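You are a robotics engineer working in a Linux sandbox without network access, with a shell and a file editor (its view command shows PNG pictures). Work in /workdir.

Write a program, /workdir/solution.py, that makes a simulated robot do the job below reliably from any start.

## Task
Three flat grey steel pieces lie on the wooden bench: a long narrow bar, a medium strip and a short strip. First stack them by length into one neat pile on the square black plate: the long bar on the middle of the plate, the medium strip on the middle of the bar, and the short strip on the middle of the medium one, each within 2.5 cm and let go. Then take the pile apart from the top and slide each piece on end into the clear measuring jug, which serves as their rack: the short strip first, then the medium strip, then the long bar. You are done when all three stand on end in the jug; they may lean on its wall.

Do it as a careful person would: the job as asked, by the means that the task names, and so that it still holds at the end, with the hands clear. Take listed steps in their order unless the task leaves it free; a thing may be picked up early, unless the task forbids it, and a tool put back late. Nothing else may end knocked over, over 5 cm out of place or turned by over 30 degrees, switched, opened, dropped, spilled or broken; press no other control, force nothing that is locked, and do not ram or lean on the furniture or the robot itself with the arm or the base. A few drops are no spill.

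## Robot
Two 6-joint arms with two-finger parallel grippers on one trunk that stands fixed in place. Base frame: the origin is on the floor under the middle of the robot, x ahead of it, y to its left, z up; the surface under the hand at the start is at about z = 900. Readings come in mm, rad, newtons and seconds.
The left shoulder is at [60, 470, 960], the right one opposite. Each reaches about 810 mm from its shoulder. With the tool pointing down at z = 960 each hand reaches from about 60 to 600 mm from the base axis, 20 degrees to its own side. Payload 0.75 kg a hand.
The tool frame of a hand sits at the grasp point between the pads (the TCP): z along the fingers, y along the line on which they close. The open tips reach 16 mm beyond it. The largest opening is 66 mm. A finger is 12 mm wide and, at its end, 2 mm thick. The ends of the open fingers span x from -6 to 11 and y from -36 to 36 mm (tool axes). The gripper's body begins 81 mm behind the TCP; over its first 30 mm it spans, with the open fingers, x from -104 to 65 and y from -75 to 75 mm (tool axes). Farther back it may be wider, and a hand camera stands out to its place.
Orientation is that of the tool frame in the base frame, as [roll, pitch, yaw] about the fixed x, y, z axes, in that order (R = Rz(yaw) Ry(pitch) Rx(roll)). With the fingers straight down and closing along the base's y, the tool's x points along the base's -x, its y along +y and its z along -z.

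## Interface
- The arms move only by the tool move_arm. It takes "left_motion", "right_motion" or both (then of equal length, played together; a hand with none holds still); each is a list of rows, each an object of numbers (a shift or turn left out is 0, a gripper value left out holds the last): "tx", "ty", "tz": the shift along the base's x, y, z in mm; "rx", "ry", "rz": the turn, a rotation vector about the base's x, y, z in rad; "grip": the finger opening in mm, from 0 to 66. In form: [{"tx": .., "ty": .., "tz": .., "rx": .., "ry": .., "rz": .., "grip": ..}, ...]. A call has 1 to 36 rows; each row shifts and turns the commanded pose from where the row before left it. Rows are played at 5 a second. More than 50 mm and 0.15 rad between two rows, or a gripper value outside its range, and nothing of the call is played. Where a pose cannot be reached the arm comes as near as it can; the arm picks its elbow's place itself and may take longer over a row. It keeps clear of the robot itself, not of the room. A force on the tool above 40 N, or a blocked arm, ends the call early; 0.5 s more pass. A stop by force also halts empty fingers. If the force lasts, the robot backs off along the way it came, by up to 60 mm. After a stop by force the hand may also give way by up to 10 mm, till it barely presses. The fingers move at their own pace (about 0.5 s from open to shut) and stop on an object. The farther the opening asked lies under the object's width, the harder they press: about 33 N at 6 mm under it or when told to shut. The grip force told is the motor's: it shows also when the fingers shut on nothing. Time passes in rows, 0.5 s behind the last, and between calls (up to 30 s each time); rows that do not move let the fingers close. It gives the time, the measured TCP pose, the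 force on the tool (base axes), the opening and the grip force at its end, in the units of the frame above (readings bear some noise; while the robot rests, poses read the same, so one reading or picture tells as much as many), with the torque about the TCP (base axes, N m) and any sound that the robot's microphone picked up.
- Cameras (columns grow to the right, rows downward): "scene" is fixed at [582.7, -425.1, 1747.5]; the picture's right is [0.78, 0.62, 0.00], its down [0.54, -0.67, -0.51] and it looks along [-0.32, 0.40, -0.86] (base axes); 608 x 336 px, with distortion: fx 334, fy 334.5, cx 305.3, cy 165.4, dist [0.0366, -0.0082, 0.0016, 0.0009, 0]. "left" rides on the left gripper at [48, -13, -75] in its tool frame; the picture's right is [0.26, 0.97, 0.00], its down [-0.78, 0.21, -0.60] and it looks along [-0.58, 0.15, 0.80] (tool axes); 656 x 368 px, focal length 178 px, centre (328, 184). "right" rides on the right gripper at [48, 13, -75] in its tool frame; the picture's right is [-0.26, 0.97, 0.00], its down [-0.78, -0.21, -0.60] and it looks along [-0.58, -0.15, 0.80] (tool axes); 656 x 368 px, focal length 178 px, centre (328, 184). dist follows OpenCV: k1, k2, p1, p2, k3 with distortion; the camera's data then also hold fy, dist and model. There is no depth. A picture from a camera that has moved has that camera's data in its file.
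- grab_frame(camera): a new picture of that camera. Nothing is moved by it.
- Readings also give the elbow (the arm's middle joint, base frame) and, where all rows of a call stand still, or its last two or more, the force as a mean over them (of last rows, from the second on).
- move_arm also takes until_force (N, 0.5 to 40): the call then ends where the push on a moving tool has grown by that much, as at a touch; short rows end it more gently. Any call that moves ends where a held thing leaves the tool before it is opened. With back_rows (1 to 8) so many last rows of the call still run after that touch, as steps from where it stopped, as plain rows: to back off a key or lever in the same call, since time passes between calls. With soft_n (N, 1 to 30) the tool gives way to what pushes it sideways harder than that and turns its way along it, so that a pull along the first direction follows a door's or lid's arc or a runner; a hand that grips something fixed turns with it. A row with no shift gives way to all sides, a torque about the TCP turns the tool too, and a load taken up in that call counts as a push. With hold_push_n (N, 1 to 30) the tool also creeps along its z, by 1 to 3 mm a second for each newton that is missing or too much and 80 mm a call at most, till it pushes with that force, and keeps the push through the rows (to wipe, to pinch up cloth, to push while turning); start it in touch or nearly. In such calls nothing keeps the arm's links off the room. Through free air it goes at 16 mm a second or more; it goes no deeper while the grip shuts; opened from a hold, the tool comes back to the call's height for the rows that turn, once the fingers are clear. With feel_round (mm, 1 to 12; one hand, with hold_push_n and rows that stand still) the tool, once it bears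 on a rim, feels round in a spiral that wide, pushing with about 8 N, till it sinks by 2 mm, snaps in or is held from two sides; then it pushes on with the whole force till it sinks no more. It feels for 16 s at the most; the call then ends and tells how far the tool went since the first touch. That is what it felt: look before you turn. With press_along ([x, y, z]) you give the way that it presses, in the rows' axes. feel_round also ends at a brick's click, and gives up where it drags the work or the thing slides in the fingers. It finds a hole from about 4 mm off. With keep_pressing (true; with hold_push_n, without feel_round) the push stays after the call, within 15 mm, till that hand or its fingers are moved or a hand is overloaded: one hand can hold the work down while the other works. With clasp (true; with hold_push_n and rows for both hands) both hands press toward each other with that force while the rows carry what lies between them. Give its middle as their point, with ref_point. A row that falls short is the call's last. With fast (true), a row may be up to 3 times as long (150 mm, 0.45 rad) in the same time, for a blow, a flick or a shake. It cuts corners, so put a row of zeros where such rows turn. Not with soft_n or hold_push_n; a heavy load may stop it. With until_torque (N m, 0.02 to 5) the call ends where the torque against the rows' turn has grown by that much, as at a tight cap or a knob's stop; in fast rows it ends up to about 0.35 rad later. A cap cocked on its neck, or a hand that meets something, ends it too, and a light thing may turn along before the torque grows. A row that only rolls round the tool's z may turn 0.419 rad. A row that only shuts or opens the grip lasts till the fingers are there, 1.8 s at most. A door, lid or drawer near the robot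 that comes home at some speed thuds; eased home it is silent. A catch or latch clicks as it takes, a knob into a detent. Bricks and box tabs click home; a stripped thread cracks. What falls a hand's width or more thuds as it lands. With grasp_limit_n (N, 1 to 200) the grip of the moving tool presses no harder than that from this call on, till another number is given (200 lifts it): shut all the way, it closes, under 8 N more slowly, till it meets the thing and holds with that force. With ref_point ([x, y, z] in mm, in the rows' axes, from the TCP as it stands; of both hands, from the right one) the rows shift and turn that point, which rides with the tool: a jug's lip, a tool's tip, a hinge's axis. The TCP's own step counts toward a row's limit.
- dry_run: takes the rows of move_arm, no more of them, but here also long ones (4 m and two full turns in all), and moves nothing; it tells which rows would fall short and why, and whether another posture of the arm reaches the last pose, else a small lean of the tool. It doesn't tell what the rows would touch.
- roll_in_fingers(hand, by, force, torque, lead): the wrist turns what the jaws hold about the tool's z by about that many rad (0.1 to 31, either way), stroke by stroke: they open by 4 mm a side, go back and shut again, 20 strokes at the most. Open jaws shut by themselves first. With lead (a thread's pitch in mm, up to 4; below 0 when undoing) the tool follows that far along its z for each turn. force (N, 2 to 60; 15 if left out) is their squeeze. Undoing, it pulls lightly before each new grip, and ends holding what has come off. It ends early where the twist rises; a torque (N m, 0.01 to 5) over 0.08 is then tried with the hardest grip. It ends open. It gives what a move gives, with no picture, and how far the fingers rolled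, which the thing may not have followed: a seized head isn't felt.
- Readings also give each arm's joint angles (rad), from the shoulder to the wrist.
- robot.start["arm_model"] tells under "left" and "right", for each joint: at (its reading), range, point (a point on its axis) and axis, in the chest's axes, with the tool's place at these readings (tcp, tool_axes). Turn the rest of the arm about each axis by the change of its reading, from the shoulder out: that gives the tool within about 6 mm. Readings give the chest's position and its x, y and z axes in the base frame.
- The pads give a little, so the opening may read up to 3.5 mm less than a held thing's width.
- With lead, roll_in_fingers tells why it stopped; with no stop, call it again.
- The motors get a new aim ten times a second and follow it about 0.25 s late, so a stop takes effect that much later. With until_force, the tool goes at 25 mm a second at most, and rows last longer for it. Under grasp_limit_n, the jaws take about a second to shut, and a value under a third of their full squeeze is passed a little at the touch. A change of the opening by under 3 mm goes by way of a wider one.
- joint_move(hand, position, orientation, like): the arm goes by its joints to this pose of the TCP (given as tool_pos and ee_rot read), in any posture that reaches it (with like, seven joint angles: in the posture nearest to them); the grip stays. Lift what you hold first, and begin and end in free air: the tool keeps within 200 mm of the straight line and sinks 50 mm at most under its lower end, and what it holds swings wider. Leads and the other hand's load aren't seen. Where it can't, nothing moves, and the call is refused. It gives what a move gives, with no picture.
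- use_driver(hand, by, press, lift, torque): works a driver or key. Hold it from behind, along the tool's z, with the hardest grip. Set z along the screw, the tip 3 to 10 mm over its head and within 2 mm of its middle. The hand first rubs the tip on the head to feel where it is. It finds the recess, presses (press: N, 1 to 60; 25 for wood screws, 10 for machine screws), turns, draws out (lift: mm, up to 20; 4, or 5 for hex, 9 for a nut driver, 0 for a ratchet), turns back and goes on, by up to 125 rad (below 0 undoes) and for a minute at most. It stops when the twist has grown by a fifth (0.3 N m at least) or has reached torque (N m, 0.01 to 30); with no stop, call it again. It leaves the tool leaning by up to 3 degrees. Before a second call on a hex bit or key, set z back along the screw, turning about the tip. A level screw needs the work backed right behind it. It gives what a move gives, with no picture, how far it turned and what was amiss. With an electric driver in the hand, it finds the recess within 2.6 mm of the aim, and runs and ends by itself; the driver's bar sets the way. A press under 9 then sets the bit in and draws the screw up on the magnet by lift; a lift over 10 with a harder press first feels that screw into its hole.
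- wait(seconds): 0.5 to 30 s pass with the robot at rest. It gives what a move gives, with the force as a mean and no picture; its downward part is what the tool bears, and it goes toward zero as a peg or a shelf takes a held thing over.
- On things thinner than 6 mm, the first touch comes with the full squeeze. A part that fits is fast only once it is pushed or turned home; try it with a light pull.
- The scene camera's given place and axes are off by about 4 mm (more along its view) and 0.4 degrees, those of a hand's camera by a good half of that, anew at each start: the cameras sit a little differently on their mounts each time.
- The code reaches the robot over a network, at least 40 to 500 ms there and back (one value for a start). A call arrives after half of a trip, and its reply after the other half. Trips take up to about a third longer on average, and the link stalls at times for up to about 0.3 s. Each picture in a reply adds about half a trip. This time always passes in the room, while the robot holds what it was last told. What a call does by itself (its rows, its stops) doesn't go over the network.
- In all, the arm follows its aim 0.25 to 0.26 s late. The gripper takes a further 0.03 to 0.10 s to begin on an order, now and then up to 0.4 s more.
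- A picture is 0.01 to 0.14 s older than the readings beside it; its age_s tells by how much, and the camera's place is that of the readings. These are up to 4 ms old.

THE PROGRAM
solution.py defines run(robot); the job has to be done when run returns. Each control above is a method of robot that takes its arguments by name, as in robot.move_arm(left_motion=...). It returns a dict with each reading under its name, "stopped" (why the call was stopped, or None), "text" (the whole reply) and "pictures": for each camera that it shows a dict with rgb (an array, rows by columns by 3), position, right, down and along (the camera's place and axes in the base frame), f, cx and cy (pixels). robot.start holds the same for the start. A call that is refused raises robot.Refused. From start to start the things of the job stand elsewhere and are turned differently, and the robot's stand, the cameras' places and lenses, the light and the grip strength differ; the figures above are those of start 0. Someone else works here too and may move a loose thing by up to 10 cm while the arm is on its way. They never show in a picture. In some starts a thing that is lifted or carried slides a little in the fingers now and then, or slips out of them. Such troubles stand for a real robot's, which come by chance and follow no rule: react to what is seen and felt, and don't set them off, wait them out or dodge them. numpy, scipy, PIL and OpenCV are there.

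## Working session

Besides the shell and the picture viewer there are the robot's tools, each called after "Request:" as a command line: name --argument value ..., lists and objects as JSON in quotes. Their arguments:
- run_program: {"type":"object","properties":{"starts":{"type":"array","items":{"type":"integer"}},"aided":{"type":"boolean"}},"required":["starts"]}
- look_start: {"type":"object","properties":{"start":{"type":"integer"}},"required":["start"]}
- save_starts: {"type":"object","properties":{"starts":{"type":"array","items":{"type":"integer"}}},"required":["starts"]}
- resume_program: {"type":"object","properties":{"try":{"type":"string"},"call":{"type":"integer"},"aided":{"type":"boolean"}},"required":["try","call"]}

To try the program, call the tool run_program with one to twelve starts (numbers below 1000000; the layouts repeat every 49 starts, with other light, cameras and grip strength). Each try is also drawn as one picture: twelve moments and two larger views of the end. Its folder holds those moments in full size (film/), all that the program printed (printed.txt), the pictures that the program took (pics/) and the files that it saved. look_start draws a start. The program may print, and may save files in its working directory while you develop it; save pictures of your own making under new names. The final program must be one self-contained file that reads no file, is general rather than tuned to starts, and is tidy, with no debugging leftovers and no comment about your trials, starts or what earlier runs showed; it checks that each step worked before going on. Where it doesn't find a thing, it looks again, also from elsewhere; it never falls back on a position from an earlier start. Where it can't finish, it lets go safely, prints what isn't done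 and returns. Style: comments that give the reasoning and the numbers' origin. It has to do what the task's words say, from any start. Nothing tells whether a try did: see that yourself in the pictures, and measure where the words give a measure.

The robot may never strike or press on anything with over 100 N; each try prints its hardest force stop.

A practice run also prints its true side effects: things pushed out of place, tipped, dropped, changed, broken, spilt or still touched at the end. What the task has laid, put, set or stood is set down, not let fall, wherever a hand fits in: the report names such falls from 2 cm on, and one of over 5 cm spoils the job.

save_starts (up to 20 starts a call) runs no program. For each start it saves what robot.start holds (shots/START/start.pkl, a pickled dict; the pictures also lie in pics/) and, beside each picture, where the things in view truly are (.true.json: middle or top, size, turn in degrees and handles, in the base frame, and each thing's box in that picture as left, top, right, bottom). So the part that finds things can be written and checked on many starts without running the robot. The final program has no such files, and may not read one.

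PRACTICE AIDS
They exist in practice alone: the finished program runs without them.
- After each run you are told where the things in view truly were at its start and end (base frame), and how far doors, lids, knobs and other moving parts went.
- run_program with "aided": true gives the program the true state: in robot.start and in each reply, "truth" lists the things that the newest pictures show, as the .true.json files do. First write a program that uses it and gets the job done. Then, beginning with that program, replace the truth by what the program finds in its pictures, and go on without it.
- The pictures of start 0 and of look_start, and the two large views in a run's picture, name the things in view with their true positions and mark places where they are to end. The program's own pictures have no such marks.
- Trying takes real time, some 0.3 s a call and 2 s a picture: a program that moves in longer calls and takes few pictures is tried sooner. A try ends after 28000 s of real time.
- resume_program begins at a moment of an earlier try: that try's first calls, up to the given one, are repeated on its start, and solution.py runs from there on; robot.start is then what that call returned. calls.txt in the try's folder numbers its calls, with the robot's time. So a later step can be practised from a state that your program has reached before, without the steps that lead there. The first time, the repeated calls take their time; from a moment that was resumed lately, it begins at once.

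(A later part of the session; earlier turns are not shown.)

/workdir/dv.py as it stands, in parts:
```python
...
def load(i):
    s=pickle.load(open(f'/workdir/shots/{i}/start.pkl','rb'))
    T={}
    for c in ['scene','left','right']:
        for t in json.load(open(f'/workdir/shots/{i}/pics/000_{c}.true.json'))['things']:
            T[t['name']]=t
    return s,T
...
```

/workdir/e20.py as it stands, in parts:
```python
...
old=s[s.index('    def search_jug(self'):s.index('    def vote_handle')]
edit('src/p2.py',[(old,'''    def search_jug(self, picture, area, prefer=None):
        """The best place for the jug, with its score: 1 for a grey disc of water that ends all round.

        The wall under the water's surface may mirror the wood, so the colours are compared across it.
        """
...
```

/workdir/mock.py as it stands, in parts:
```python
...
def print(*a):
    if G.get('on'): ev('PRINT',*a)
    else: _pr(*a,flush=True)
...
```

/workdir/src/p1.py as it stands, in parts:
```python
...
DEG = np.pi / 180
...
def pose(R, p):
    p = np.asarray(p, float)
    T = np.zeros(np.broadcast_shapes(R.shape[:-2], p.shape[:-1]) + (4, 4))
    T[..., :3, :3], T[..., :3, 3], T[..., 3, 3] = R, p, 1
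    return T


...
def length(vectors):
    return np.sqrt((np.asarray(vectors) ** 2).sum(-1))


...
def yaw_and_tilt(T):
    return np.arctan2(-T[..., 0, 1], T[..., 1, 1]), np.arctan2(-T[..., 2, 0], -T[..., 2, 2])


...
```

```bash
cd /workdir && cat mk.sh; awk 'length>120{print FILENAME":"FNR": "length}' src/p[1-4].py; python - <<'EOF'
import ast,re
s=open('final.py').read();t=ast.parse(s)
names=[n.name for n in ast.walk(t) if isinstance(n,(ast.FunctionDef,ast.ClassDef))]+[x.id for n in t.body if isinstance(n,ast.Assign) for y in n.targets for x in ast.walk(y) if isinstance(x,ast.Name)]
print([n for n in set(names) if len(re.findall(r'\b'+n+r'\b',s))<2])
EOF
python -m pyflakes final.py 2>&1 | head; grep -h "STOPPED\|FAILED\|relay?\|PRINT" runs/034*/log.txt | cut -c1-150 | head -60
```

```text
#!/bin/sh
cd /workdir; cat src/p1.py src/p2.py src/p3.py src/p4.py > final.py
if [ "$1" = final ]; then cp final.py solution.py; else cat final.py src/devhook.py > solution.py; fi
python -c "import solution" && wc -l solution.py
src/p2.py:625: 128
src/p2.py:643: 122
src/p2.py:679: 130
src/p2.py:682: 123
src/p3.py:250: 122
src/p3.py:284: 128
src/p3.py:338: 122
src/p3.py:367: 123
src/p3.py:380: 128
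src/p3.py:438: 122
src/p3.py:490: 123
src/p4.py:645: 123
['run']
python3.13: No module named pyflakes
[ 34    59]   relay? long bar ['42.35', 'right', 'middle', '']
[117   152]   relay? short strip ['37.31', 'left', 'middle', '']
[206   276]   relay? short strip ['34.18', 'right', 'middle', '']
[318   416]   relay? medium strip ['45.88', 'right', 'middle', '']
[429   551]   relay? long bar ['51.09', 'right', 'middle', '']
[534   680] PRINT Done: the pile was built, and all three pieces stand in the jug.
[ 38    67]   relay? long bar ['63.86', 'right', 'middle', '']
[ 58    99] PRINT Trying again: the long bar has slipped out of the fingers.
[ 59   100] STOPPED stopped in row 1 (right hand): the held thing left the tool; the commanded pose is now the
[ 70   117]   relay? long bar ['29.95', 'right', 'middle', '']
[150   218]   relay? medium strip ['4.55', 'right', 'middle', '']
[305   422]   gauge#39 FAILED tilt 17 swing 16->15.9 ahead 47->46.8 above -3.5 true hang -1 err [3.1 2.  3.1]
[441   574] STOPPED stopped in row 4 (left hand): the held thing left the tool; the commanded pose is now the 
[442   576] PRINT Trying again: the long bar has slipped out of the fingers.
[530   681] PRINT Done: the pile was built, and all three pieces stand in the jug.
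[ 31    59]   relay? long bar ['6.77', 'right', 'middle', '']
[109   164]   relay? medium strip ['9.79', 'right', 'middle', '']
[183   270]   relay? short strip ['34.77', 'left', 'middle', '']
[429   581] PRINT Done: the pile was built, and all three pieces stand in the jug.
[187   236]   gauge#24 FAILED tilt 16 swing 15->14.8 ahead 49->49.0 above -4.9 true hang 0 err [ 5.7 -7.9 -0.4]
[247   304] PRINT Trying again: the medium strip has slipped out of the fingers.
[407   502] PRINT Done: the pile was built, and all three pieces stand in the jug.
[125   165]   relay? short strip ['53.78', 'left', 'middle', '']
[255   343]   gauge#33 FAILED tilt 19 swing 19->18.7 ahead 43->42.5 above -4.6 true hang -4 err [ 3.7 -7.8  3.6]
[322   423]   gauge#39 FAILED tilt 18 swing 19->18.6 ahead 53->53.2 above -1.7 true hang 0 err [ 0.7 -6.6 -0.4]
[427   541] PRINT Done: the pile was built, and all three pieces stand in the jug.
[ 26    55]   relay? long bar ['29.72', 'right', 'middle', '']
[113   180]   relay? medium strip ['8.51', 'right', 'middle', '']
[273   419]   gauge#30 FAILED tilt 19 swing 19->18.8 ahead 43->43.1 above -3.5 true hang -1 err [-3.6 -2.   0.8]
[454   658] PRINT Done: the pile was built, and all three pieces stand in the jug.
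[100   122]   relay? short strip ['60.93', 'left', 'middle', '']
[354   401] STOPPED stopped in row 3 (right hand): the held thing left the tool; the commanded pose is now the
[355   402] PRINT Trying again: the long bar has slipped out of the fingers.
[356   403] STOPPED stopped in row 1 (right hand): the held thing left the tool; the commanded pose is now the
[433   487] PRINT Done: the pile was built, and all three pieces stand in the jug.
[112   148] PRINT Trying again: the short strip does not lie as it did.
[357   413] PRINT Done: the pile was built, and all three pieces stand in the jug.
[346   408] PRINT Done: the pile was built, and all three pieces stand in the jug.
[ 26    52]   relay? long bar ['75.08', 'right', 'middle', '']
[ 65   112]   relay? long bar ['45.05', 'right', 'middle', '']
[109   178]   relay? medium strip ['44.53', 'right', 'middle', '']
[442   650] PRINT Done: the pile was built, and all three pieces stand in the jug.
[113   176]   relay? short strip ['110.41', 'left', 'drag', '4']
[138   224]   relay? short strip ['110.62', 'left', 'drag', '4']
[160   268]   relay? short strip ['110.70', 'left', 'drag', '4']
[177   300]   relay? short strip ['108.35', 'left', 'drag', '7']
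[196   338]   relay? short strip ['21.07', 'left', 'middle', '']
[253   429] STOPPED stopped in row 5 (right hand): the held thing left the tool; the commanded pose is now the
[254   430] PRINT Trying again: the short strip has slipped out of the fingers.
[519   810] PRINT Done: the pile was built, and all three pieces stand in the jug.
[126   210] STOPPED stopped in row 14 (left hand): the held thing left the tool; the commanded pose is now the
[127   212] PRINT Trying again: the short strip has slipped out of the fingers.
[276   432]   gauge#31 FAILED tilt 17 swing 17->16.7 ahead 50->50.0 above -0.7 true hang -1 err [ 1.1  1.  -1.3]
[333   516] STOPPED stopped in row 3 (left hand): the held thing left the tool; the commanded pose is now the 
[334   518] PRINT Trying again: the long bar has slipped out of the fingers.
[416   644] PRINT Done: the pile was built, and all three pieces stand in the jug.
```

```bash
cd /workdir && grep -v "^.\{11\}   grip" runs/034_start189/log.txt | awk 'NR>=40' | cut -c1-230 | head -70
```

```text
[108   170]   lower -> 0.9 off [0.3 0.7 0.8] el 51 held err [  5.  -12.2   0.8] tilt 0 z [916.0, 924.0]
[108   170] let_go  right
[113   176]   look#15 right cam [-0.3 -0.1  0.1] conf f,jug,pla med=0.54/2 seen med pla[  4.7 -10.    0.5] sho[ 4.3 -5.6  0.1] jug[ 4.2 -6.5  0. ] lon[ 4.4 -9.1  0.4] med[  5.5 -12.1   0.3] H2 1.6s
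[113   176]   relay? short strip ['110.41', 'left', 'drag', '4']
[113   176] drag  left short strip 4
[116   190]   travel right [ 300. -560. 1180.] yt[-21.  11.] off [ 0.2  1.8 -0.1] room 671 el 79
[119   197]   travel left [514. 333. 957.] yt[-81.  45.] off [-0.   0.5 -0.3] room 74 el 83
[120   197]   look#16 left cam [ 1.  -1.4  0.1] conf f,sho  seen sho pla[  4.7 -10.    0.5] sho[ 4.2 -5.6  0.1] jug[ 4.1 -6.5  0. ] lon[ 4.4 -9.1  0.4] med[  5.5 -12.1   0.3] H2 0.3s
[129   208]   lower -> 1.9 off [0.7 0.9 1.7] el 84
[134   216]   look#17 left cam [-0.1  2.2 -1.1] conf f sho=0.38/53 seen  pla[ 4.6 -8.6  0.5] jug[ 3.9 -5.   0. ] lon[ 4.4 -7.9  0.4] med[  5.7 -12.1   0.3] sho[55.9  2.5  0.6] H2 0.7s
[134   216] take_stock 
[137   224]   travel left [ 300.  560. 1180.] yt[21. 11.] off [-0.1  0.   1.2] room 347 el 79
[138   224]   look#18 scene cam [ 0.3 -0.7 -0.1] conf jug,lon,med,pla,sho sho=0.99 seen jug,lon,med,pla,sho pla[ 4.7 -9.5  0.5] jug[ 4.1 -5.9  0. ] lon[ 4.4 -8.4  0.4] med[  5.3 -10.5   0.3] sho[ 4.9 -5.   0.2] H2 0.9s
[138   224]   relay? short strip ['110.62', 'left', 'drag', '4']
[138   224] drag  left short strip 4
[141   241]   travel left [520. 335. 957.] yt[-80.  45.] off [ 0.3  0.1 -0.2] room 73 el 82
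[142   241]   look#19 left cam [ 0.6 -1.2  1.3] conf f,sho  seen sho pla[ 4.7 -9.5  0.5] jug[ 4.  -5.9  0. ] lon[ 4.3 -8.4  0.4] med[  5.2 -10.5   0.3] sho[ 4.6 -4.7  0.2] H2 0.4s
[151   252]   lower -> 2.3 off [-0.7  0.1  2.4] el 83
[156   260]   look#20 left cam [ 0.1  0.4 -0.6] conf f sho=0.40/76 seen  pla[ 4.7 -9.5  0.5] jug[ 4.  -5.8  0. ] lon[ 4.3 -8.4  0.4] med[  5.2 -10.5   0.3] sho[60.9 53.2  0.2] H2 0.6s
[156   260] take_stock 
[159   268]   travel left [ 300.  560. 1180.] yt[21. 11.] off [-0.4  1.3  0.4] room 349 el 79
[160   268]   look#21 scene cam [ 0.2 -0.3  0. ] conf jug,lon,med,pla,sho sho=0.99 seen jug,lon,med,pla,sho pla[ 4.6 -9.7  0.5] jug[ 3.9 -6.1  0. ] lon[ 4.3 -8.5  0.4] med[  5.1 -10.3   0.3] sho[ 4.7 -4.3  0.2] H2 0.6s
[160   268]   relay? short strip ['110.70', 'left', 'drag', '4']
[160   268] drag  left short strip 4
[163   282]   travel left [519. 335. 957.] yt[-80.  45.] off [-0.5  0.5 -0.3] room 74 el 82
[164   282]   look#22 left cam [ 0.1 -0.5  0.9] conf f,sho  seen sho pla[ 4.6 -9.7  0.5] jug[ 3.8 -6.1  0. ] lon[ 4.2 -8.5  0.4] med[  5.1 -10.3   0.3] sho[ 4.6 -4.2  0.2] H2 0.2s
[172   292]   lower -> 2.7 off [-0.6 -0.2  2.7] el 83
[177   300]   look#23 left cam [ 1.4  1.7 -1.1] conf f,sho  seen sho pla[ 5.4 -8.8  0.5] jug[ 4.9 -5.   0. ] lon[ 5.1 -7.6  0.4] med[ 5.9 -9.4  0.2] sho[8.7 1.4 0.3] H2 0.3s
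[177   300]   relay? short strip ['108.35', 'left', 'drag', '7']
[177   300] drag  left short strip 7
[180   318]   travel left [544. 323. 968.] yt[ 71. -15.] off [-0.5 -1.4 -1.8] room 31 el 52
[181   318]   look#24 left cam [0.5 0.9 3.6] conf sho  seen sho pla[ 5.4 -8.6  0.5] jug[ 4.8 -5.   0. ] lon[ 5.1 -7.5  0.4] med[ 5.9 -9.3  0.2] sho[ 6.7 -2.8  0.4] H2 0.2s
[191   330]   lower -> 3.7 off [0.6 1.7 3.7] el 58
[196   338]   look#25 left cam [-0.3  0.4 -0.4] conf f,sho  seen sho pla[ 5.4 -8.3  0.5] jug[ 4.8 -4.6  0. ] lon[ 5.1 -7.1  0.4] med[ 5.9 -9.   0.2] sho[ 4.2 -1.8 -0.1] H2 0.3s
[196   338]   relay? short strip ['21.07', 'left', 'middle', '']
[196   338] pick  left short strip 0.00 
[199   350]   travel left [529. 361. 962.] yt[-0. 10.] off [ 0.8 -0.6 -0.8] room 35 el 73
[200   350]   look#26 left cam [-0.4 -1.1 -1.6] conf f,sho  seen sho pla[ 5.4 -8.2  0.5] jug[ 4.8 -4.6  0. ] lon[ 5.1 -7.1  0.4] med[ 5.9 -9.   0.3] sho[ 4.6 -2.5 -0.2] H2 0.3s
[209   360]   lower -> 2.0 off [-0.2 -0.1  2. ] el 76
[210   360]   look#27 left cam [ 0.  -0.2  0.3] conf f,sho  seen sho pla[ 5.4 -8.2  0.5] jug[ 4.8 -4.5  0. ] lon[ 5.  -7.1  0.4] med[ 5.9 -9.   0.3] sho[ 4.7 -3.  -0.2] H2 0.4s
[213   366] lay_down  left  
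[213   366] put  left 
[216   375]   travel left [345.  47. 963.] yt[30. 10.] off [-0.2  0.  -0.6] room 66 el 53 held err [ 3.2 -4.7 -0.3] tilt 1 z [943.0, 953.0]
[217   375]   look#28 left cam [ 0.2 -0.3  0.3] conf jug  seen  pla[ 5.4 -8.3  0.5] jug[ 4.8 -4.5  0. ] lon[ 5.  -7.1  0.4] med[ 5.9 -9.   0.3] H2 0.2s
[225   385]   lower -> 5.7 off [-0.4 -0.2  5.8] el 59 held err [ 3.6 -5.2  5.8] tilt 0 z [900.0, 908.0]
[225   385] let_go  left
[230   391]   look#29 left cam [-0.  -0.   0.1] conf f,jug,sho  seen sho pla[ 5.4 -8.2  0.5] jug[ 4.8 -4.4  0. ] lon[ 5.1 -7.   0.4] med[ 5.9 -8.9  0.3] sho[ 3.6 -5.6 -0.5] H2 0.4s
[230   391] pick  right short strip 0.00 
[233   400]   travel left [ 300.  560. 1180.] yt[21. 11.] off [0.4 0.2 0.5] room 347 el 80
[236   408]   travel right [332.  40. 959.] yt[30. 25.] off [ 0.6  0.4 -0.3] room 110 el 51
[237   408]   look#30 right cam [-4.   3.3 -1.4] conf f,jug,pla,sho  seen sho pla[ 5.5 -8.1  0.5] jug[ 5.  -4.2  0. ] lon[ 5.2 -6.9  0.4] med[ 5.8 -8.5  0.3] sho[ 3.6 -6.1 -0.3] H2 0.4s
[250   424]   lower -> 1.0 off [ 0.3 -2.1  1.4] el 50
[251   424]   look#31 right cam [0.4 0.3 0.2] conf f,sho  seen sho pla[ 5.5 -8.   0.5] jug[ 5.  -4.2  0. ] lon[ 5.2 -6.9  0.4] med[ 5.8 -8.5  0.3] sho[ 3.6 -6.1 -0.3] H2 0.4s
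[253   429] STOPPED stopped in row 5 (right hand): the held thing left the tool; the commanded pose is now the
[254   430] PRINT Trying again: the short strip has slipped out of the fingers.
[254   430] free_hands 
[256   434] take_stock 
[259   442]   travel right [ 300. -560. 1180.] yt[-21.  11.] off [ 0.4 -0.1 -0.1] room 676 el 78
[260   442]   look#32 scene cam [ 0.1 -0.2  0.1] conf jug,lon,med,pla,sho sho=0.97 seen jug,lon,med,pla,sho pla[ 5.5 -8.1  0.5] jug[ 4.9 -4.2  0. ] lon[ 5.1 -6.8  0.4] med[ 5.8 -8.5  0.3] sho[ 3.7 -5.5 -0.1] H2 0.5s
[260   442] pick  right short strip 0.00 
[263   452]   travel right [324.  37. 959.] yt[31. 25.] off [-0.2 -1.1 -0.9] room 118 el 54
[264   452]   look#33 right cam [-0.8 -0.4  0.1] conf f,pla,sho  seen sho pla[ 5.5 -8.1  0.5] jug[ 4.9 -4.2  0. ] lon[ 5.1 -6.8  0.3] med[ 5.7 -8.5  0.3] sho[ 3.5 -5.8 -0.3] H2 0.3s
[273   462]   lower -> 0.8 off [1.8 0.3 0.8] el 53
[274   462]   look#34 right cam [0.5 0.1 0. ] conf f,sho  seen sho pla[ 5.5 -8.1  0.5] jug[ 4.9 -4.2  0. ] lon[ 5.1 -6.8  0.3] med[ 5.8 -8.5  0.3] sho[ 3.5 -5.9 -0.4] H2 0.3s
[277   468] put  right  ['plate', 'long bar', 'medium strip']
[280   476]   travel right [ 482. -121.  983.] yt[101.  25.] off [ 1.4 -0.1 -0.1] room 196 el 45 held err [ 1.8 -6.4 -1.4] tilt 1 z [965.0, 974.0]
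[281   476]   look#35 right cam [ 2.3 -2.5  0.5] conf jug,pla lon=0.26/75 med=0.30/53 seen pla pla[ 5.6 -8.1  0.5] jug[ 4.9 -4.2  0. ] lon[ 5.2 -6.8  0.3] med[ 5.8 -8.5  0.3] H2 2.1s
[292   490]   lower -> 0.1 off [0.5 0.8 0.1] el 49 held err [ 3.3 -8.6  0.1] tilt 0 z [924.0, 932.0]
[292   490] let_go  right
[297   496]   look#36 right cam [ 1.  -0.7  0.6] conf f,jug,pla,sho  seen sho pla[ 5.4 -8.2  0.5] jug[ 4.9 -4.3  0. ] lon[ 5.1 -7.   0.3] med[ 5.7 -8.6  0.3] sho[ 3.6 -7.9  0.3] H2 0.3s
```

```bash
cd /workdir && grep -n -B12 -A14 "does not lie as it did" runs/034_start168/log.txt | cut -c1-230; cat cl.py
```

```text
39-[ 89   121]   look#11 right cam [ 2.3 -0.5  0.7] conf jug pla=0.33/1 lon=0.24/1 seen  pla[ 2.  -4.5 -0. ] sho[0.4 0.5 0.1] jug[ 1.7 -3.3  0. ] lon[ 1.2 -2.1 -0. ] H5 2.0s
40-[ 90   121]   look#12 scene cam [ 0.2 -0.2 -0.7] conf jug,lon,pla,sho  seen lon,pla pla[ 2.  -4.6 -0. ] sho[0.5 0.8 0. ] jug[ 1.7 -3.2  0. ] lon[ 1. -2.  0.] H5 0.3s
41-[ 99   130]   lower -> 0.5 off [0.7 0.6 0.5] el 82 held err [ 4.7 -3.3  0.5] tilt 0 z [916.0, 924.0]
42-[ 99   130] let_go  right
43-[100   131]   grip (66,) -> 65.8
44-[103   134]   grip (66.0,) -> 65.8
45-[104   134]   look#13 right cam [0.3 1.5 0.4] conf f,med,pla  seen med pla[ 3.1 -4.4 -0. ] sho[1.2 1.2 0.1] jug[ 2.6 -2.7  0. ] lon[ 2.1 -1.9  0.1] med[ 2.7 -3.9 -0.4] H5 0.3s
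46-[104   134] pick  left short strip 0.00 
47-[107   142]   travel right [ 300. -560. 1180.] yt[-21.  11.] off [ 0.1 -0.4  0.1] room 563 el 79
48-[110   148]   travel left [460. 283. 952.] yt[ 0. 40.] off [ 1.  -0.6  0.5] room 91 el 108
49-[111   148]   look#14 left cam [-0.9  1.2 -1.3] conf f sho=0.42/77 seen  pla[ 3.1 -4.4 -0. ] sho[55.2 59.3  3.1] jug[ 2.6 -2.6  0. ] lon[ 2.1 -1.9  0.1] med[ 2.7 -3.9 -0.4] H5 0.6s
50-[112   148]   look#15 scene cam [ 0.1 -0.2  0.3] conf jug,lon,med,pla sho=0.20/78 seen  pla[ 3.2 -4.5 -0. ] sho[55.4 59.1  3.1] jug[ 2.7 -2.7  0. ] lon[ 2.  -1.7  0. ] med[ 2.7 -3.9 -0.4] H5 0.3s
51:[112   148] PRINT Trying again: the short strip does not lie as it did.
52-[112   148] free_hands 
53-[113   150]   grip (66.0,) -> 66.3
54-[114   150]   grip (66.0,) -> 65.8
55-[114   150] take_stock 
56-[117   156]   travel left [ 230.  560. 1180.] yt[28.  2.] off [-0.6 -0.4  0.7] room 468 el 83
57-[118   156]   look#16 scene cam [ 0.1 -0.1 -0.1] conf jug,lon,med,pla,sho sho=1.00 seen jug,lon,med,pla,sho pla[ 3.2 -4.6 -0. ] jug[ 2.7 -2.8  0. ] lon[ 2.  -1.7  0. ] med[ 2.6 -3.9 -0.4] sho[ 2.1 -0.4  0.1] H5 0.6s
58-[118   156] pick  left short strip 0.00 
59-[121   162]   travel left [407. 225. 952.] yt[-3. 40.] off [ 0.6 -1.   0.4] room 88 el 109
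60-[122   162]   look#17 left cam [ 0.4 -0.8 -0.1] conf f,sho  seen sho pla[ 3.2 -4.6 -0. ] jug[ 2.8 -2.8  0. ] lon[ 2.  -1.7  0. ] med[ 2.6 -3.9 -0.4] sho[ 1.6 -0.8 -0.6] H5 0.3s
61-[123   163]   grip (np.float64(66.0),) -> 66.3
62-[130   168]   lower -> 2.1 off [ 0.1 -2.   2.2] el 108
63-[131   168]   look#18 left cam [-0.4 -1.5 -0.5] conf f,sho  seen sho pla[ 3.2 -4.5  0. ] jug[ 2.7 -2.7  0. ] lon[ 2.  -1.6  0.1] med[ 2.6 -3.8 -0.4] sho[ 1.6 -1.  -0.7] H5 0.2s
64-[132   170]   grip (0, 200.0) -> 49.8
65-[134   173] put  left  ['plate', 'long bar', 'medium strip']
import pickle,sys,numpy as np
np.set_printoptions(precision=1,suppress=True,linewidth=220)
L=pickle.load(open(sys.argv[1]+'/log.pkl','rb'));a,b=int(sys.argv[2]),int(sys.argv[3]);last={}
for i,(k,kw,r) in enumerate(L['calls']):
    h='left' if 'left_motion' in kw else 'right' if 'right_motion' in kw else None
    if h and a<=i+1<=b:
        rows=kw[h+'_motion'];d=np.array([[q.get(x,0) for x in('tx','ty','tz','rx','ry','rz')] for q in rows]).sum(0);p=np.array(r[h+'_tool_pos'])
        T={t['name']:t for t in r.get('truth') or []}
        print(i+1,h[0],len(rows),'cmd',d[:3],d[3:]*57.3,'got',p-last[h],'at',p,'F',r[h+'_contact_force'],'w',r[h+'_gripper_width'],rows[0].get('grip',''),*[(n[:5],T[n]['centre'],T[n].get('tilt')) for n in T if any(n.startswith(x) for x in sys.argv[4:])])
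    elif a<=i+1<=b: print(i+1,k,kw)
    for s in('left','right'):
        if s+'_tool_pos' in r: last[s]=np.array(r[s+'_tool_pos'])
```

```bash
cd /workdir && python cl.py runs/034_start189 126 134 short | cut -c1-220; echo; python cl.py runs/034_start189 150 155 short| cut -c1-220; echo; python cl.py runs/034_start189 171 177 short| cut -c1-220; echo; python cl.py runs/034_start189 190 196 short| cut -c1-220; python - <<'EOF'
import pickle
L=pickle.load(open('/workdir/runs/034_start189/log.pkl','rb'))
for i in (129,151,172,191): print(L['calls'][i][2]['text'][:420].replace('\n',' | '));print()
EOF
grep -l " drag " runs/*/log.txt
```

```text
126 l 1 cmd [-4.8 -0.4 -6.7] [0.5 1.3 0.1] got [-1.3 -1.2 -2.9] at [515.9 308.2 925.2] F [4.9, 1.3, 7.4] w 3.6  ('short', [516.0, 302.0, 904.0], 0)
127 l 1 cmd [ 1.  -3.4 -1.8] [-0.4 -0.3 -0.1] got [ 1.  -1.3 -0.4] at [516.9 306.9 924.8] F [2.3, 1.6, 9.4] w 3.6  ('short', [516.0, 302.0, 904.0], 0)
128 l 1 cmd [-0.3 -1.4 -2.5] [ 0.1  0.1 -0.1] got [ 0.3 -0.3  0. ] at [517.2 306.6 924.8] F [3.3, 3.9, 10.7] w 3.6  ('short', [516.0, 301.0, 904.0], 0)
129 l 1 cmd [0.  0.  3.6] [0. 0. 0.] got [ 0.1 -0.2 -0.1] at [517.3 306.4 924.7] F [-0.9, 3.0, 7.6] w 3.6  ('short', [516.0, 301.0, 904.0], 0)
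130 l 14 cmd [60.4 59.1  5.5] [ 0.1 -0.4  0.2] got [50.7 40.  -7.9] at [568.  346.4 916.8] F [-25.2, -6.8, 10.2] w 2.2  ('short', [521.0, 303.0, 904.0], 0)
131 l 4 cmd [-3.2 23.5 40.6] [ 0.2 -2.   0. ] got [ 0.5 37.3  7.9] at [568.5 383.7 924.7] F [-3.3, -1.0, -7.6] w 3.9  ('short', [521.0, 303.0, 904.0], 0)
132 l 2 cmd [-5.7 -5.3 22.8] [-1.1 -0.6 -1.5] got [-4.9 -4.5 24.1] at [563.6 379.2 948.8] F [2.0, -1.6, -7.0] w 3.9  ('short', [521.0, 303.0, 904.0], 0)
133 l 1 cmd [0 0 0] [0. 0. 0.] got [0.1 0.8 1.5] at [563.7 380.  950.3] F [-3.4, -1.1, -7.8] w 65.8 66.0 ('short', [521.0, 303.0, 904.0], 0)
134 grab_frame {'camera': 'left'}

150 l 1 cmd [-4.1 -0.8 -2.9] [ 0.1  0.8 -0.9] got [-1.5 -0.5  0.1] at [521.9 307.8 925. ] F [3.4, 0.9, 8.3] w 3.3  ('short', [521.0, 302.0, 904.0], 0)
151 l 1 cmd [0.  0.  4.2] [0. 0. 0.] got [-1.4 -0.4  0.1] at [520.5 307.4 925.1] F [-1.9, 2.4, 6.1] w 3.5  ('short', [520.0, 302.0, 904.0], 0)
152 l 14 cmd [60.5 59.1  5.6] [-0.  -0.3  0.3] got [49.  40.3 -8.5] at [569.5 347.7 916.6] F [-27.2, -7.0, 10.8] w 1.9  ('short', [521.0, 302.0, 904.0], 0)
153 l 4 cmd [-2.8 23.5 40.8] [ 0.2 -2.1  0. ] got [ 0.1 38.4  8.9] at [569.6 386.1 925.5] F [-3.4, -1.6, -7.9] w 3.8  ('short', [521.0, 302.0, 904.0], 0)
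154 l 2 cmd [-4.8 -6.5 21.9] [-1.2 -0.6 -1.8] got [-3.2 -6.2 21.4] at [566.4 379.9 946.9] F [-2.2, -0.9, -8.1] w 3.8  ('short', [521.0, 302.0, 904.0], 0)
155 l 1 cmd [0 0 0] [0. 0. 0.] got [0.5 0.2 4.9] at [566.9 380.1 951.8] F [-1.2, -0.7, -6.0] w 65.7 66.0 ('short', [521.0, 302.0, 904.0], 0)

171 l 1 cmd [-3.7 -2.  -3.5] [-0.1  0.4 -1. ] got [-0.4 -1.2  0.3] at [521.9 307.5 925.2] F [-10.4, 3.6, 6.1] w 2.4  ('short', [522.0, 301.0, 904.0], 0)
172 l 1 cmd [0.  0.  4.2] [0. 0. 0.] got [-1.3 -0.6  0. ] at [520.6 306.9 925.2] F [-12.9, 3.1, 2.0] w 2.7  ('short', [522.0, 301.0, 904.0], 0)
173 l 14 cmd [60.2 59.   5.4] [ 0.2 -0.3  0.2] got [52.3 39.  -8.5] at [572.9 345.9 916.7] F [-28.8, -5.2, 12.1] w 1.3  ('short', [529.0, 303.0, 904.0], 0)
174 l 4 cmd [-3.1 23.3 41.1] [ 0.2 -2.1  0. ] got [ 0.7 36.6  7.2] at [573.6 382.5 923.9] F [-2.7, -1.7, -7.7] w 2.7  ('short', [529.0, 303.0, 904.0], 0)
175 l 2 cmd [-5.8 -4.9 23.7] [-1.  -0.3 -1.5] got [-4.6 -5.3 24.7] at [569.  377.2 948.6] F [-3.3, -0.6, -7.7] w 2.7  ('short', [529.0, 303.0, 904.0], 0)
176 l 1 cmd [0 0 0] [0. 0. 0.] got [0.5 0.9 3.8] at [569.5 378.1 952.4] F [-5.4, -1.0, -6.6] w 65.6 66.0 ('short', [529.0, 303.0, 904.0], 0)
177 grab_frame {'camera': 'left'}

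190 l 1 cmd [-0.7 -1.9 -4. ] [-0.2  0.2 -0.6] got [0.1 0.  0. ] at [535.  312.4 923.6] F [13.7, 0.9, 17.4] w 2.5  ('short', [529.0, 303.0, 904.0], 0)
191 l 1 cmd [0.  0.  3.9] [0. 0. 0.] got [-0.1 -0.1  0. ] at [534.9 312.3 923.6] F [8.5, 1.3, 11.0] w 2.5  ('short', [530.0, 303.0, 904.0], 0)
192 l 14 cmd [-0.8 83.2 16.5] [ 0.2 -1.6  0.2] got [-0.9 64.6  0.1] at [534.  376.9 923.7] F [17.8, -7.4, 13.7] w 2.0  ('short', [531.0, 358.0, 904.0], 0)
193 l 4 cmd [ 4.   8.5 36.3] [-0.  -0.8  0.4] got [-1.7 20.4 13.7] at [532.3 397.3 937.4] F [-8.7, -0.4, -6.8] w 2.6  ('short', [530.0, 363.0, 904.0], 0)
194 l 2 cmd [ 2.4 -9.1 29.9] [-1.3 -2.  -0.7] got [ 4.6 -7.7 23.9] at [536.9 389.6 961.3] F [-3.4, 0.4, -8.6] w 2.6  ('short', [530.0, 363.0, 904.0], 0)
195 l 1 cmd [0 0 0] [0. 0. 0.] got [0.3 0.3 2.2] at [537.2 389.9 963.5] F [8.6, -1.0, -3.2] w 66.0 66.0 ('short', [530.0, 363.0, 904.0], 0)
196 grab_frame {'camera': 'left'}
clock: 211.8 | left_tool_pos: [568.0, 346.4, 916.8] | left_ee_rot: [3.114, 0.799, 1.647] | left_contact_force: [-25.2, -6.8, 10.2] | left_wrist_torque: [0.0, -0.09, 0.05] | left_gripper_width: 2.2 | left_finger_force: 0.1 | left_joint angles: [-0.038, 0.592, 0.0, 1.391, 0.859, 1.234, -1.852] | left_elbow: [275.2, 476.0, 1177.3] | right_tool_pos: [298.4, -544.1, 1182.9] | right_ee_rot: [3.126, 0.188, 2.768] | right_contact_force: [4.2, -1.

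clock: 255.9 | left_tool_pos: [569.5, 347.7, 916.6] | left_ee_rot: [3.13, 0.798, 1.653] | left_contact_force: [-27.2, -7.0, 10.8] | left_wrist_torque: [0.1, -0.09, 0.1] | left_gripper_width: 1.9 | left_finger_force: 0.1 | left_joint angles: [-0.04, 0.606, 0.0, 1.365, 0.85, 1.257, -1.838] | left_elbow: [278.2, 478.7, 1170.6] | right_tool_pos: [296.8, -543.8, 1184.6] | right_ee_rot: [3.126, 0.195, 2.766] | right_contact_force: [2.7, -0.2, 1

clock: 296.1 | left_tool_pos: [572.9, 345.9, 916.7] | left_ee_rot: [3.11, 0.794, 1.637] | left_contact_force: [-28.8, -5.2, 12.1] | left_wrist_torque: [-0.06, 0.04, 0.01] | left_gripper_width: 1.3 | left_finger_force: 0.1 | left_joint angles: [-0.035, 0.609, 0.0, 1.358, 0.848, 1.246, -1.843] | left_elbow: [281.6, 476.7, 1170.7] | right_tool_pos: [296.2, -543.7, 1185.5] | right_ee_rot: [3.126, 0.197, 2.766] | right_contact_force: [1.7, -1.

clock: 333.2 | left_tool_pos: [534.0, 376.9, 923.7] | left_ee_rot: [-3.089, -0.262, -1.985] | left_contact_force: [17.8, -7.4, 13.7] | left_wrist_torque: [0.03, -0.1, 0.04] | left_gripper_width: 2.0 | left_finger_force: 0.0 | left_joint angles: [0.086, 0.504, 0.0, 1.328, 0.272, 1.353, 1.183] | left_elbow: [256.7, 453.9, 1195.0] | right_tool_pos: [296.0, -543.6, 1185.8] | right_ee_rot: [3.126, 0.199, 2.766] | right_contact_force: [0.0, -0.

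runs/019_start0/log.txt
runs/019_start41/log.txt
runs/028_start136/log.txt
runs/034_start189/log.txt
```

```bash
cd /workdir && cat > t42.py <<'EOF'
exec(open('src/p1.py').read())
import pickle,glob
np.set_printoptions(precision=1,suppress=True,linewidth=200)
for r in sorted(glob.glob('runs/*/log.pkl')):
    L=pickle.load(open(r,'rb'))
    if not isinstance(L,dict) or 'calls' not in L: continue
    T={};last=None
    for i,c in enumerate(L['calls']):
        if len(c)!=3: break
        k,kw,rep=c;old=dict(T)
        for t in rep.get('truth') or []: T[t['name']]=t
        if 'hold_push_n' in kw and last:
            h='left' if 'left_motion' in kw else 'right';d=np.array([[q.get(x,0) for x in('tx','ty','tz')] for q in kw[h+'_motion']]).sum(0)
            R=Rotation.from_euler('xyz',rep[h+'_ee_rot']).as_matrix();y,t=yaw_and_tilt(pose(R,[0,0,0]))
            mv=[(n[:5],np.array(T[n]['centre'])-old[n]['centre'],T[n]['yaw']-old[n]['yaw']) for n in T if n in old and length(np.array(T[n]['centre'])-old[n]['centre'])>.5]
            print(r[5:-8],i+1,h,kw['hold_push_n'],'yaw %.0f tilt %.0f'%(y/DEG,t/DEG),'cmd',d,'got',np.array(rep[h+'_tool_pos'])-last[h+'_tool_pos'],'F',rep[h+'_contact_force'],mv)
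        if 'left_tool_pos' in rep: last=rep
EOF
python t42.py
```

```text
Traceback (most recent call last):
  File "/workdir/t42.py", line 15, in <module>
    mv=[(n[:5],np.array(T[n]['centre'])-old[n]['centre'],T[n]['yaw']-old[n]['yaw']) for n in T if n in old and length(np.array(T[n]['centre'])-old[n]['centre'])>.5]
                                                                                                                               ~~~~^^^^^^^^^^
KeyError: 'centre'
```

```bash
cd /workdir && sed -i "s/for n in T if n in old and/for n in T if n in old and 'centre' in T[n] and 'centre' in old[n] and/" t42.py && python t42.py
```

```text
019_start41 63 left 8 yaw -79 tilt 20 cmd [ 1.  79.6 16.7] got [-1.2 62.8  0. ] F [18.5, -9.2, 13.7] [('short', array([ 1., 57.,  0.]), 358.0)]
019_start41 155 right 8 yaw 27 tilt 17 cmd [-39.9  71.7   4.2] got [-38.8  63.5 -17.9] F [5.2, 0.6, 10.8] [('long ', array([-13.,  26.,  -4.]), 0.0), ('steel', array([52., -1.,  0.]), -70.0)]
028_start136 158 right 8 yaw 79 tilt 47 cmd [  -1.2 -123.5   13.8] got [  -9.5 -102.8   -8.7] F [11.1, 18.6, 10.3] [('short', array([-1., -2.,  0.]), 0.0)]
028_start136 181 right 8 yaw 78 tilt 48 cmd [   2.3 -122.6   18.6] got [  -9.2 -101.9   -8.5] F [11.4, 18.7, 11.4] []
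028_start136 204 right 8 yaw 78 tilt 48 cmd [   1.4 -123.    11.6] got [  -8.3 -102.4   -8.8] F [11.4, 17.2, 10.2] [('short', array([-1., -3.,  0.]), 0.0)]
028_start136 230 right 8 yaw 78 tilt 48 cmd [   0.8 -122.5   18.7] got [  -8.2 -100.4   -8.6] F [9.1, 16.7, 9.6] []
028_start136 253 right 8 yaw 79 tilt 47 cmd [  -3.2 -121.8   13.5] got [  -8.6 -101.9   -8.6] F [11.2, 17.7, 11.1] [('short', array([-1., -4.,  0.]), 0.0)]
028_start136 277 right 8 yaw 78 tilt 47 cmd [  -0.7 -124.3   13.8] got [  -9.6 -102.2   -8.6] F [11.2, 16.2, 8.9] [('short', array([ 0., -1.,  0.]), 0.0)]
028_start136 300 right 8 yaw 78 tilt 48 cmd [  -3.2 -121.8   12.8] got [  -9.2 -102.6   -9. ] F [10.1, 17.4, 10.3] [('short', array([-1., -1.,  0.]), -1.0)]
028_start136 323 right 8 yaw 78 tilt 47 cmd [  -0.4 -123.7   15.1] got [  -9.4 -100.1   -8.6] F [9.9, 18.7, 10.9] [('short', array([-1., -9.,  0.]), 1.0)]
034_start189 130 left 8 yaw -85 tilt 46 cmd [60.4 59.1  5.5] got [50.7 40.  -7.9] F [-25.2, -6.8, 10.2] [('short', array([5., 2., 0.]), 0.0)]
034_start189 152 left 8 yaw -85 tilt 46 cmd [60.5 59.1  5.6] got [49.  40.3 -8.5] F [-27.2, -7.0, 10.8] [('short', array([1., 0., 0.]), 0.0)]
034_start189 173 left 8 yaw -85 tilt 46 cmd [60.2 59.   5.4] got [52.3 39.  -8.5] F [-28.8, -5.2, 12.1] [('short', array([7., 2., 0.]), 360.0)]
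034_start189 192 left 8 yaw 67 tilt -15 cmd [-0.8 83.2 16.5] got [-0.9 64.6  0.1] F [17.8, -7.4, 13.7] [('short', array([ 1., 55.,  0.]), 0.0)]
```

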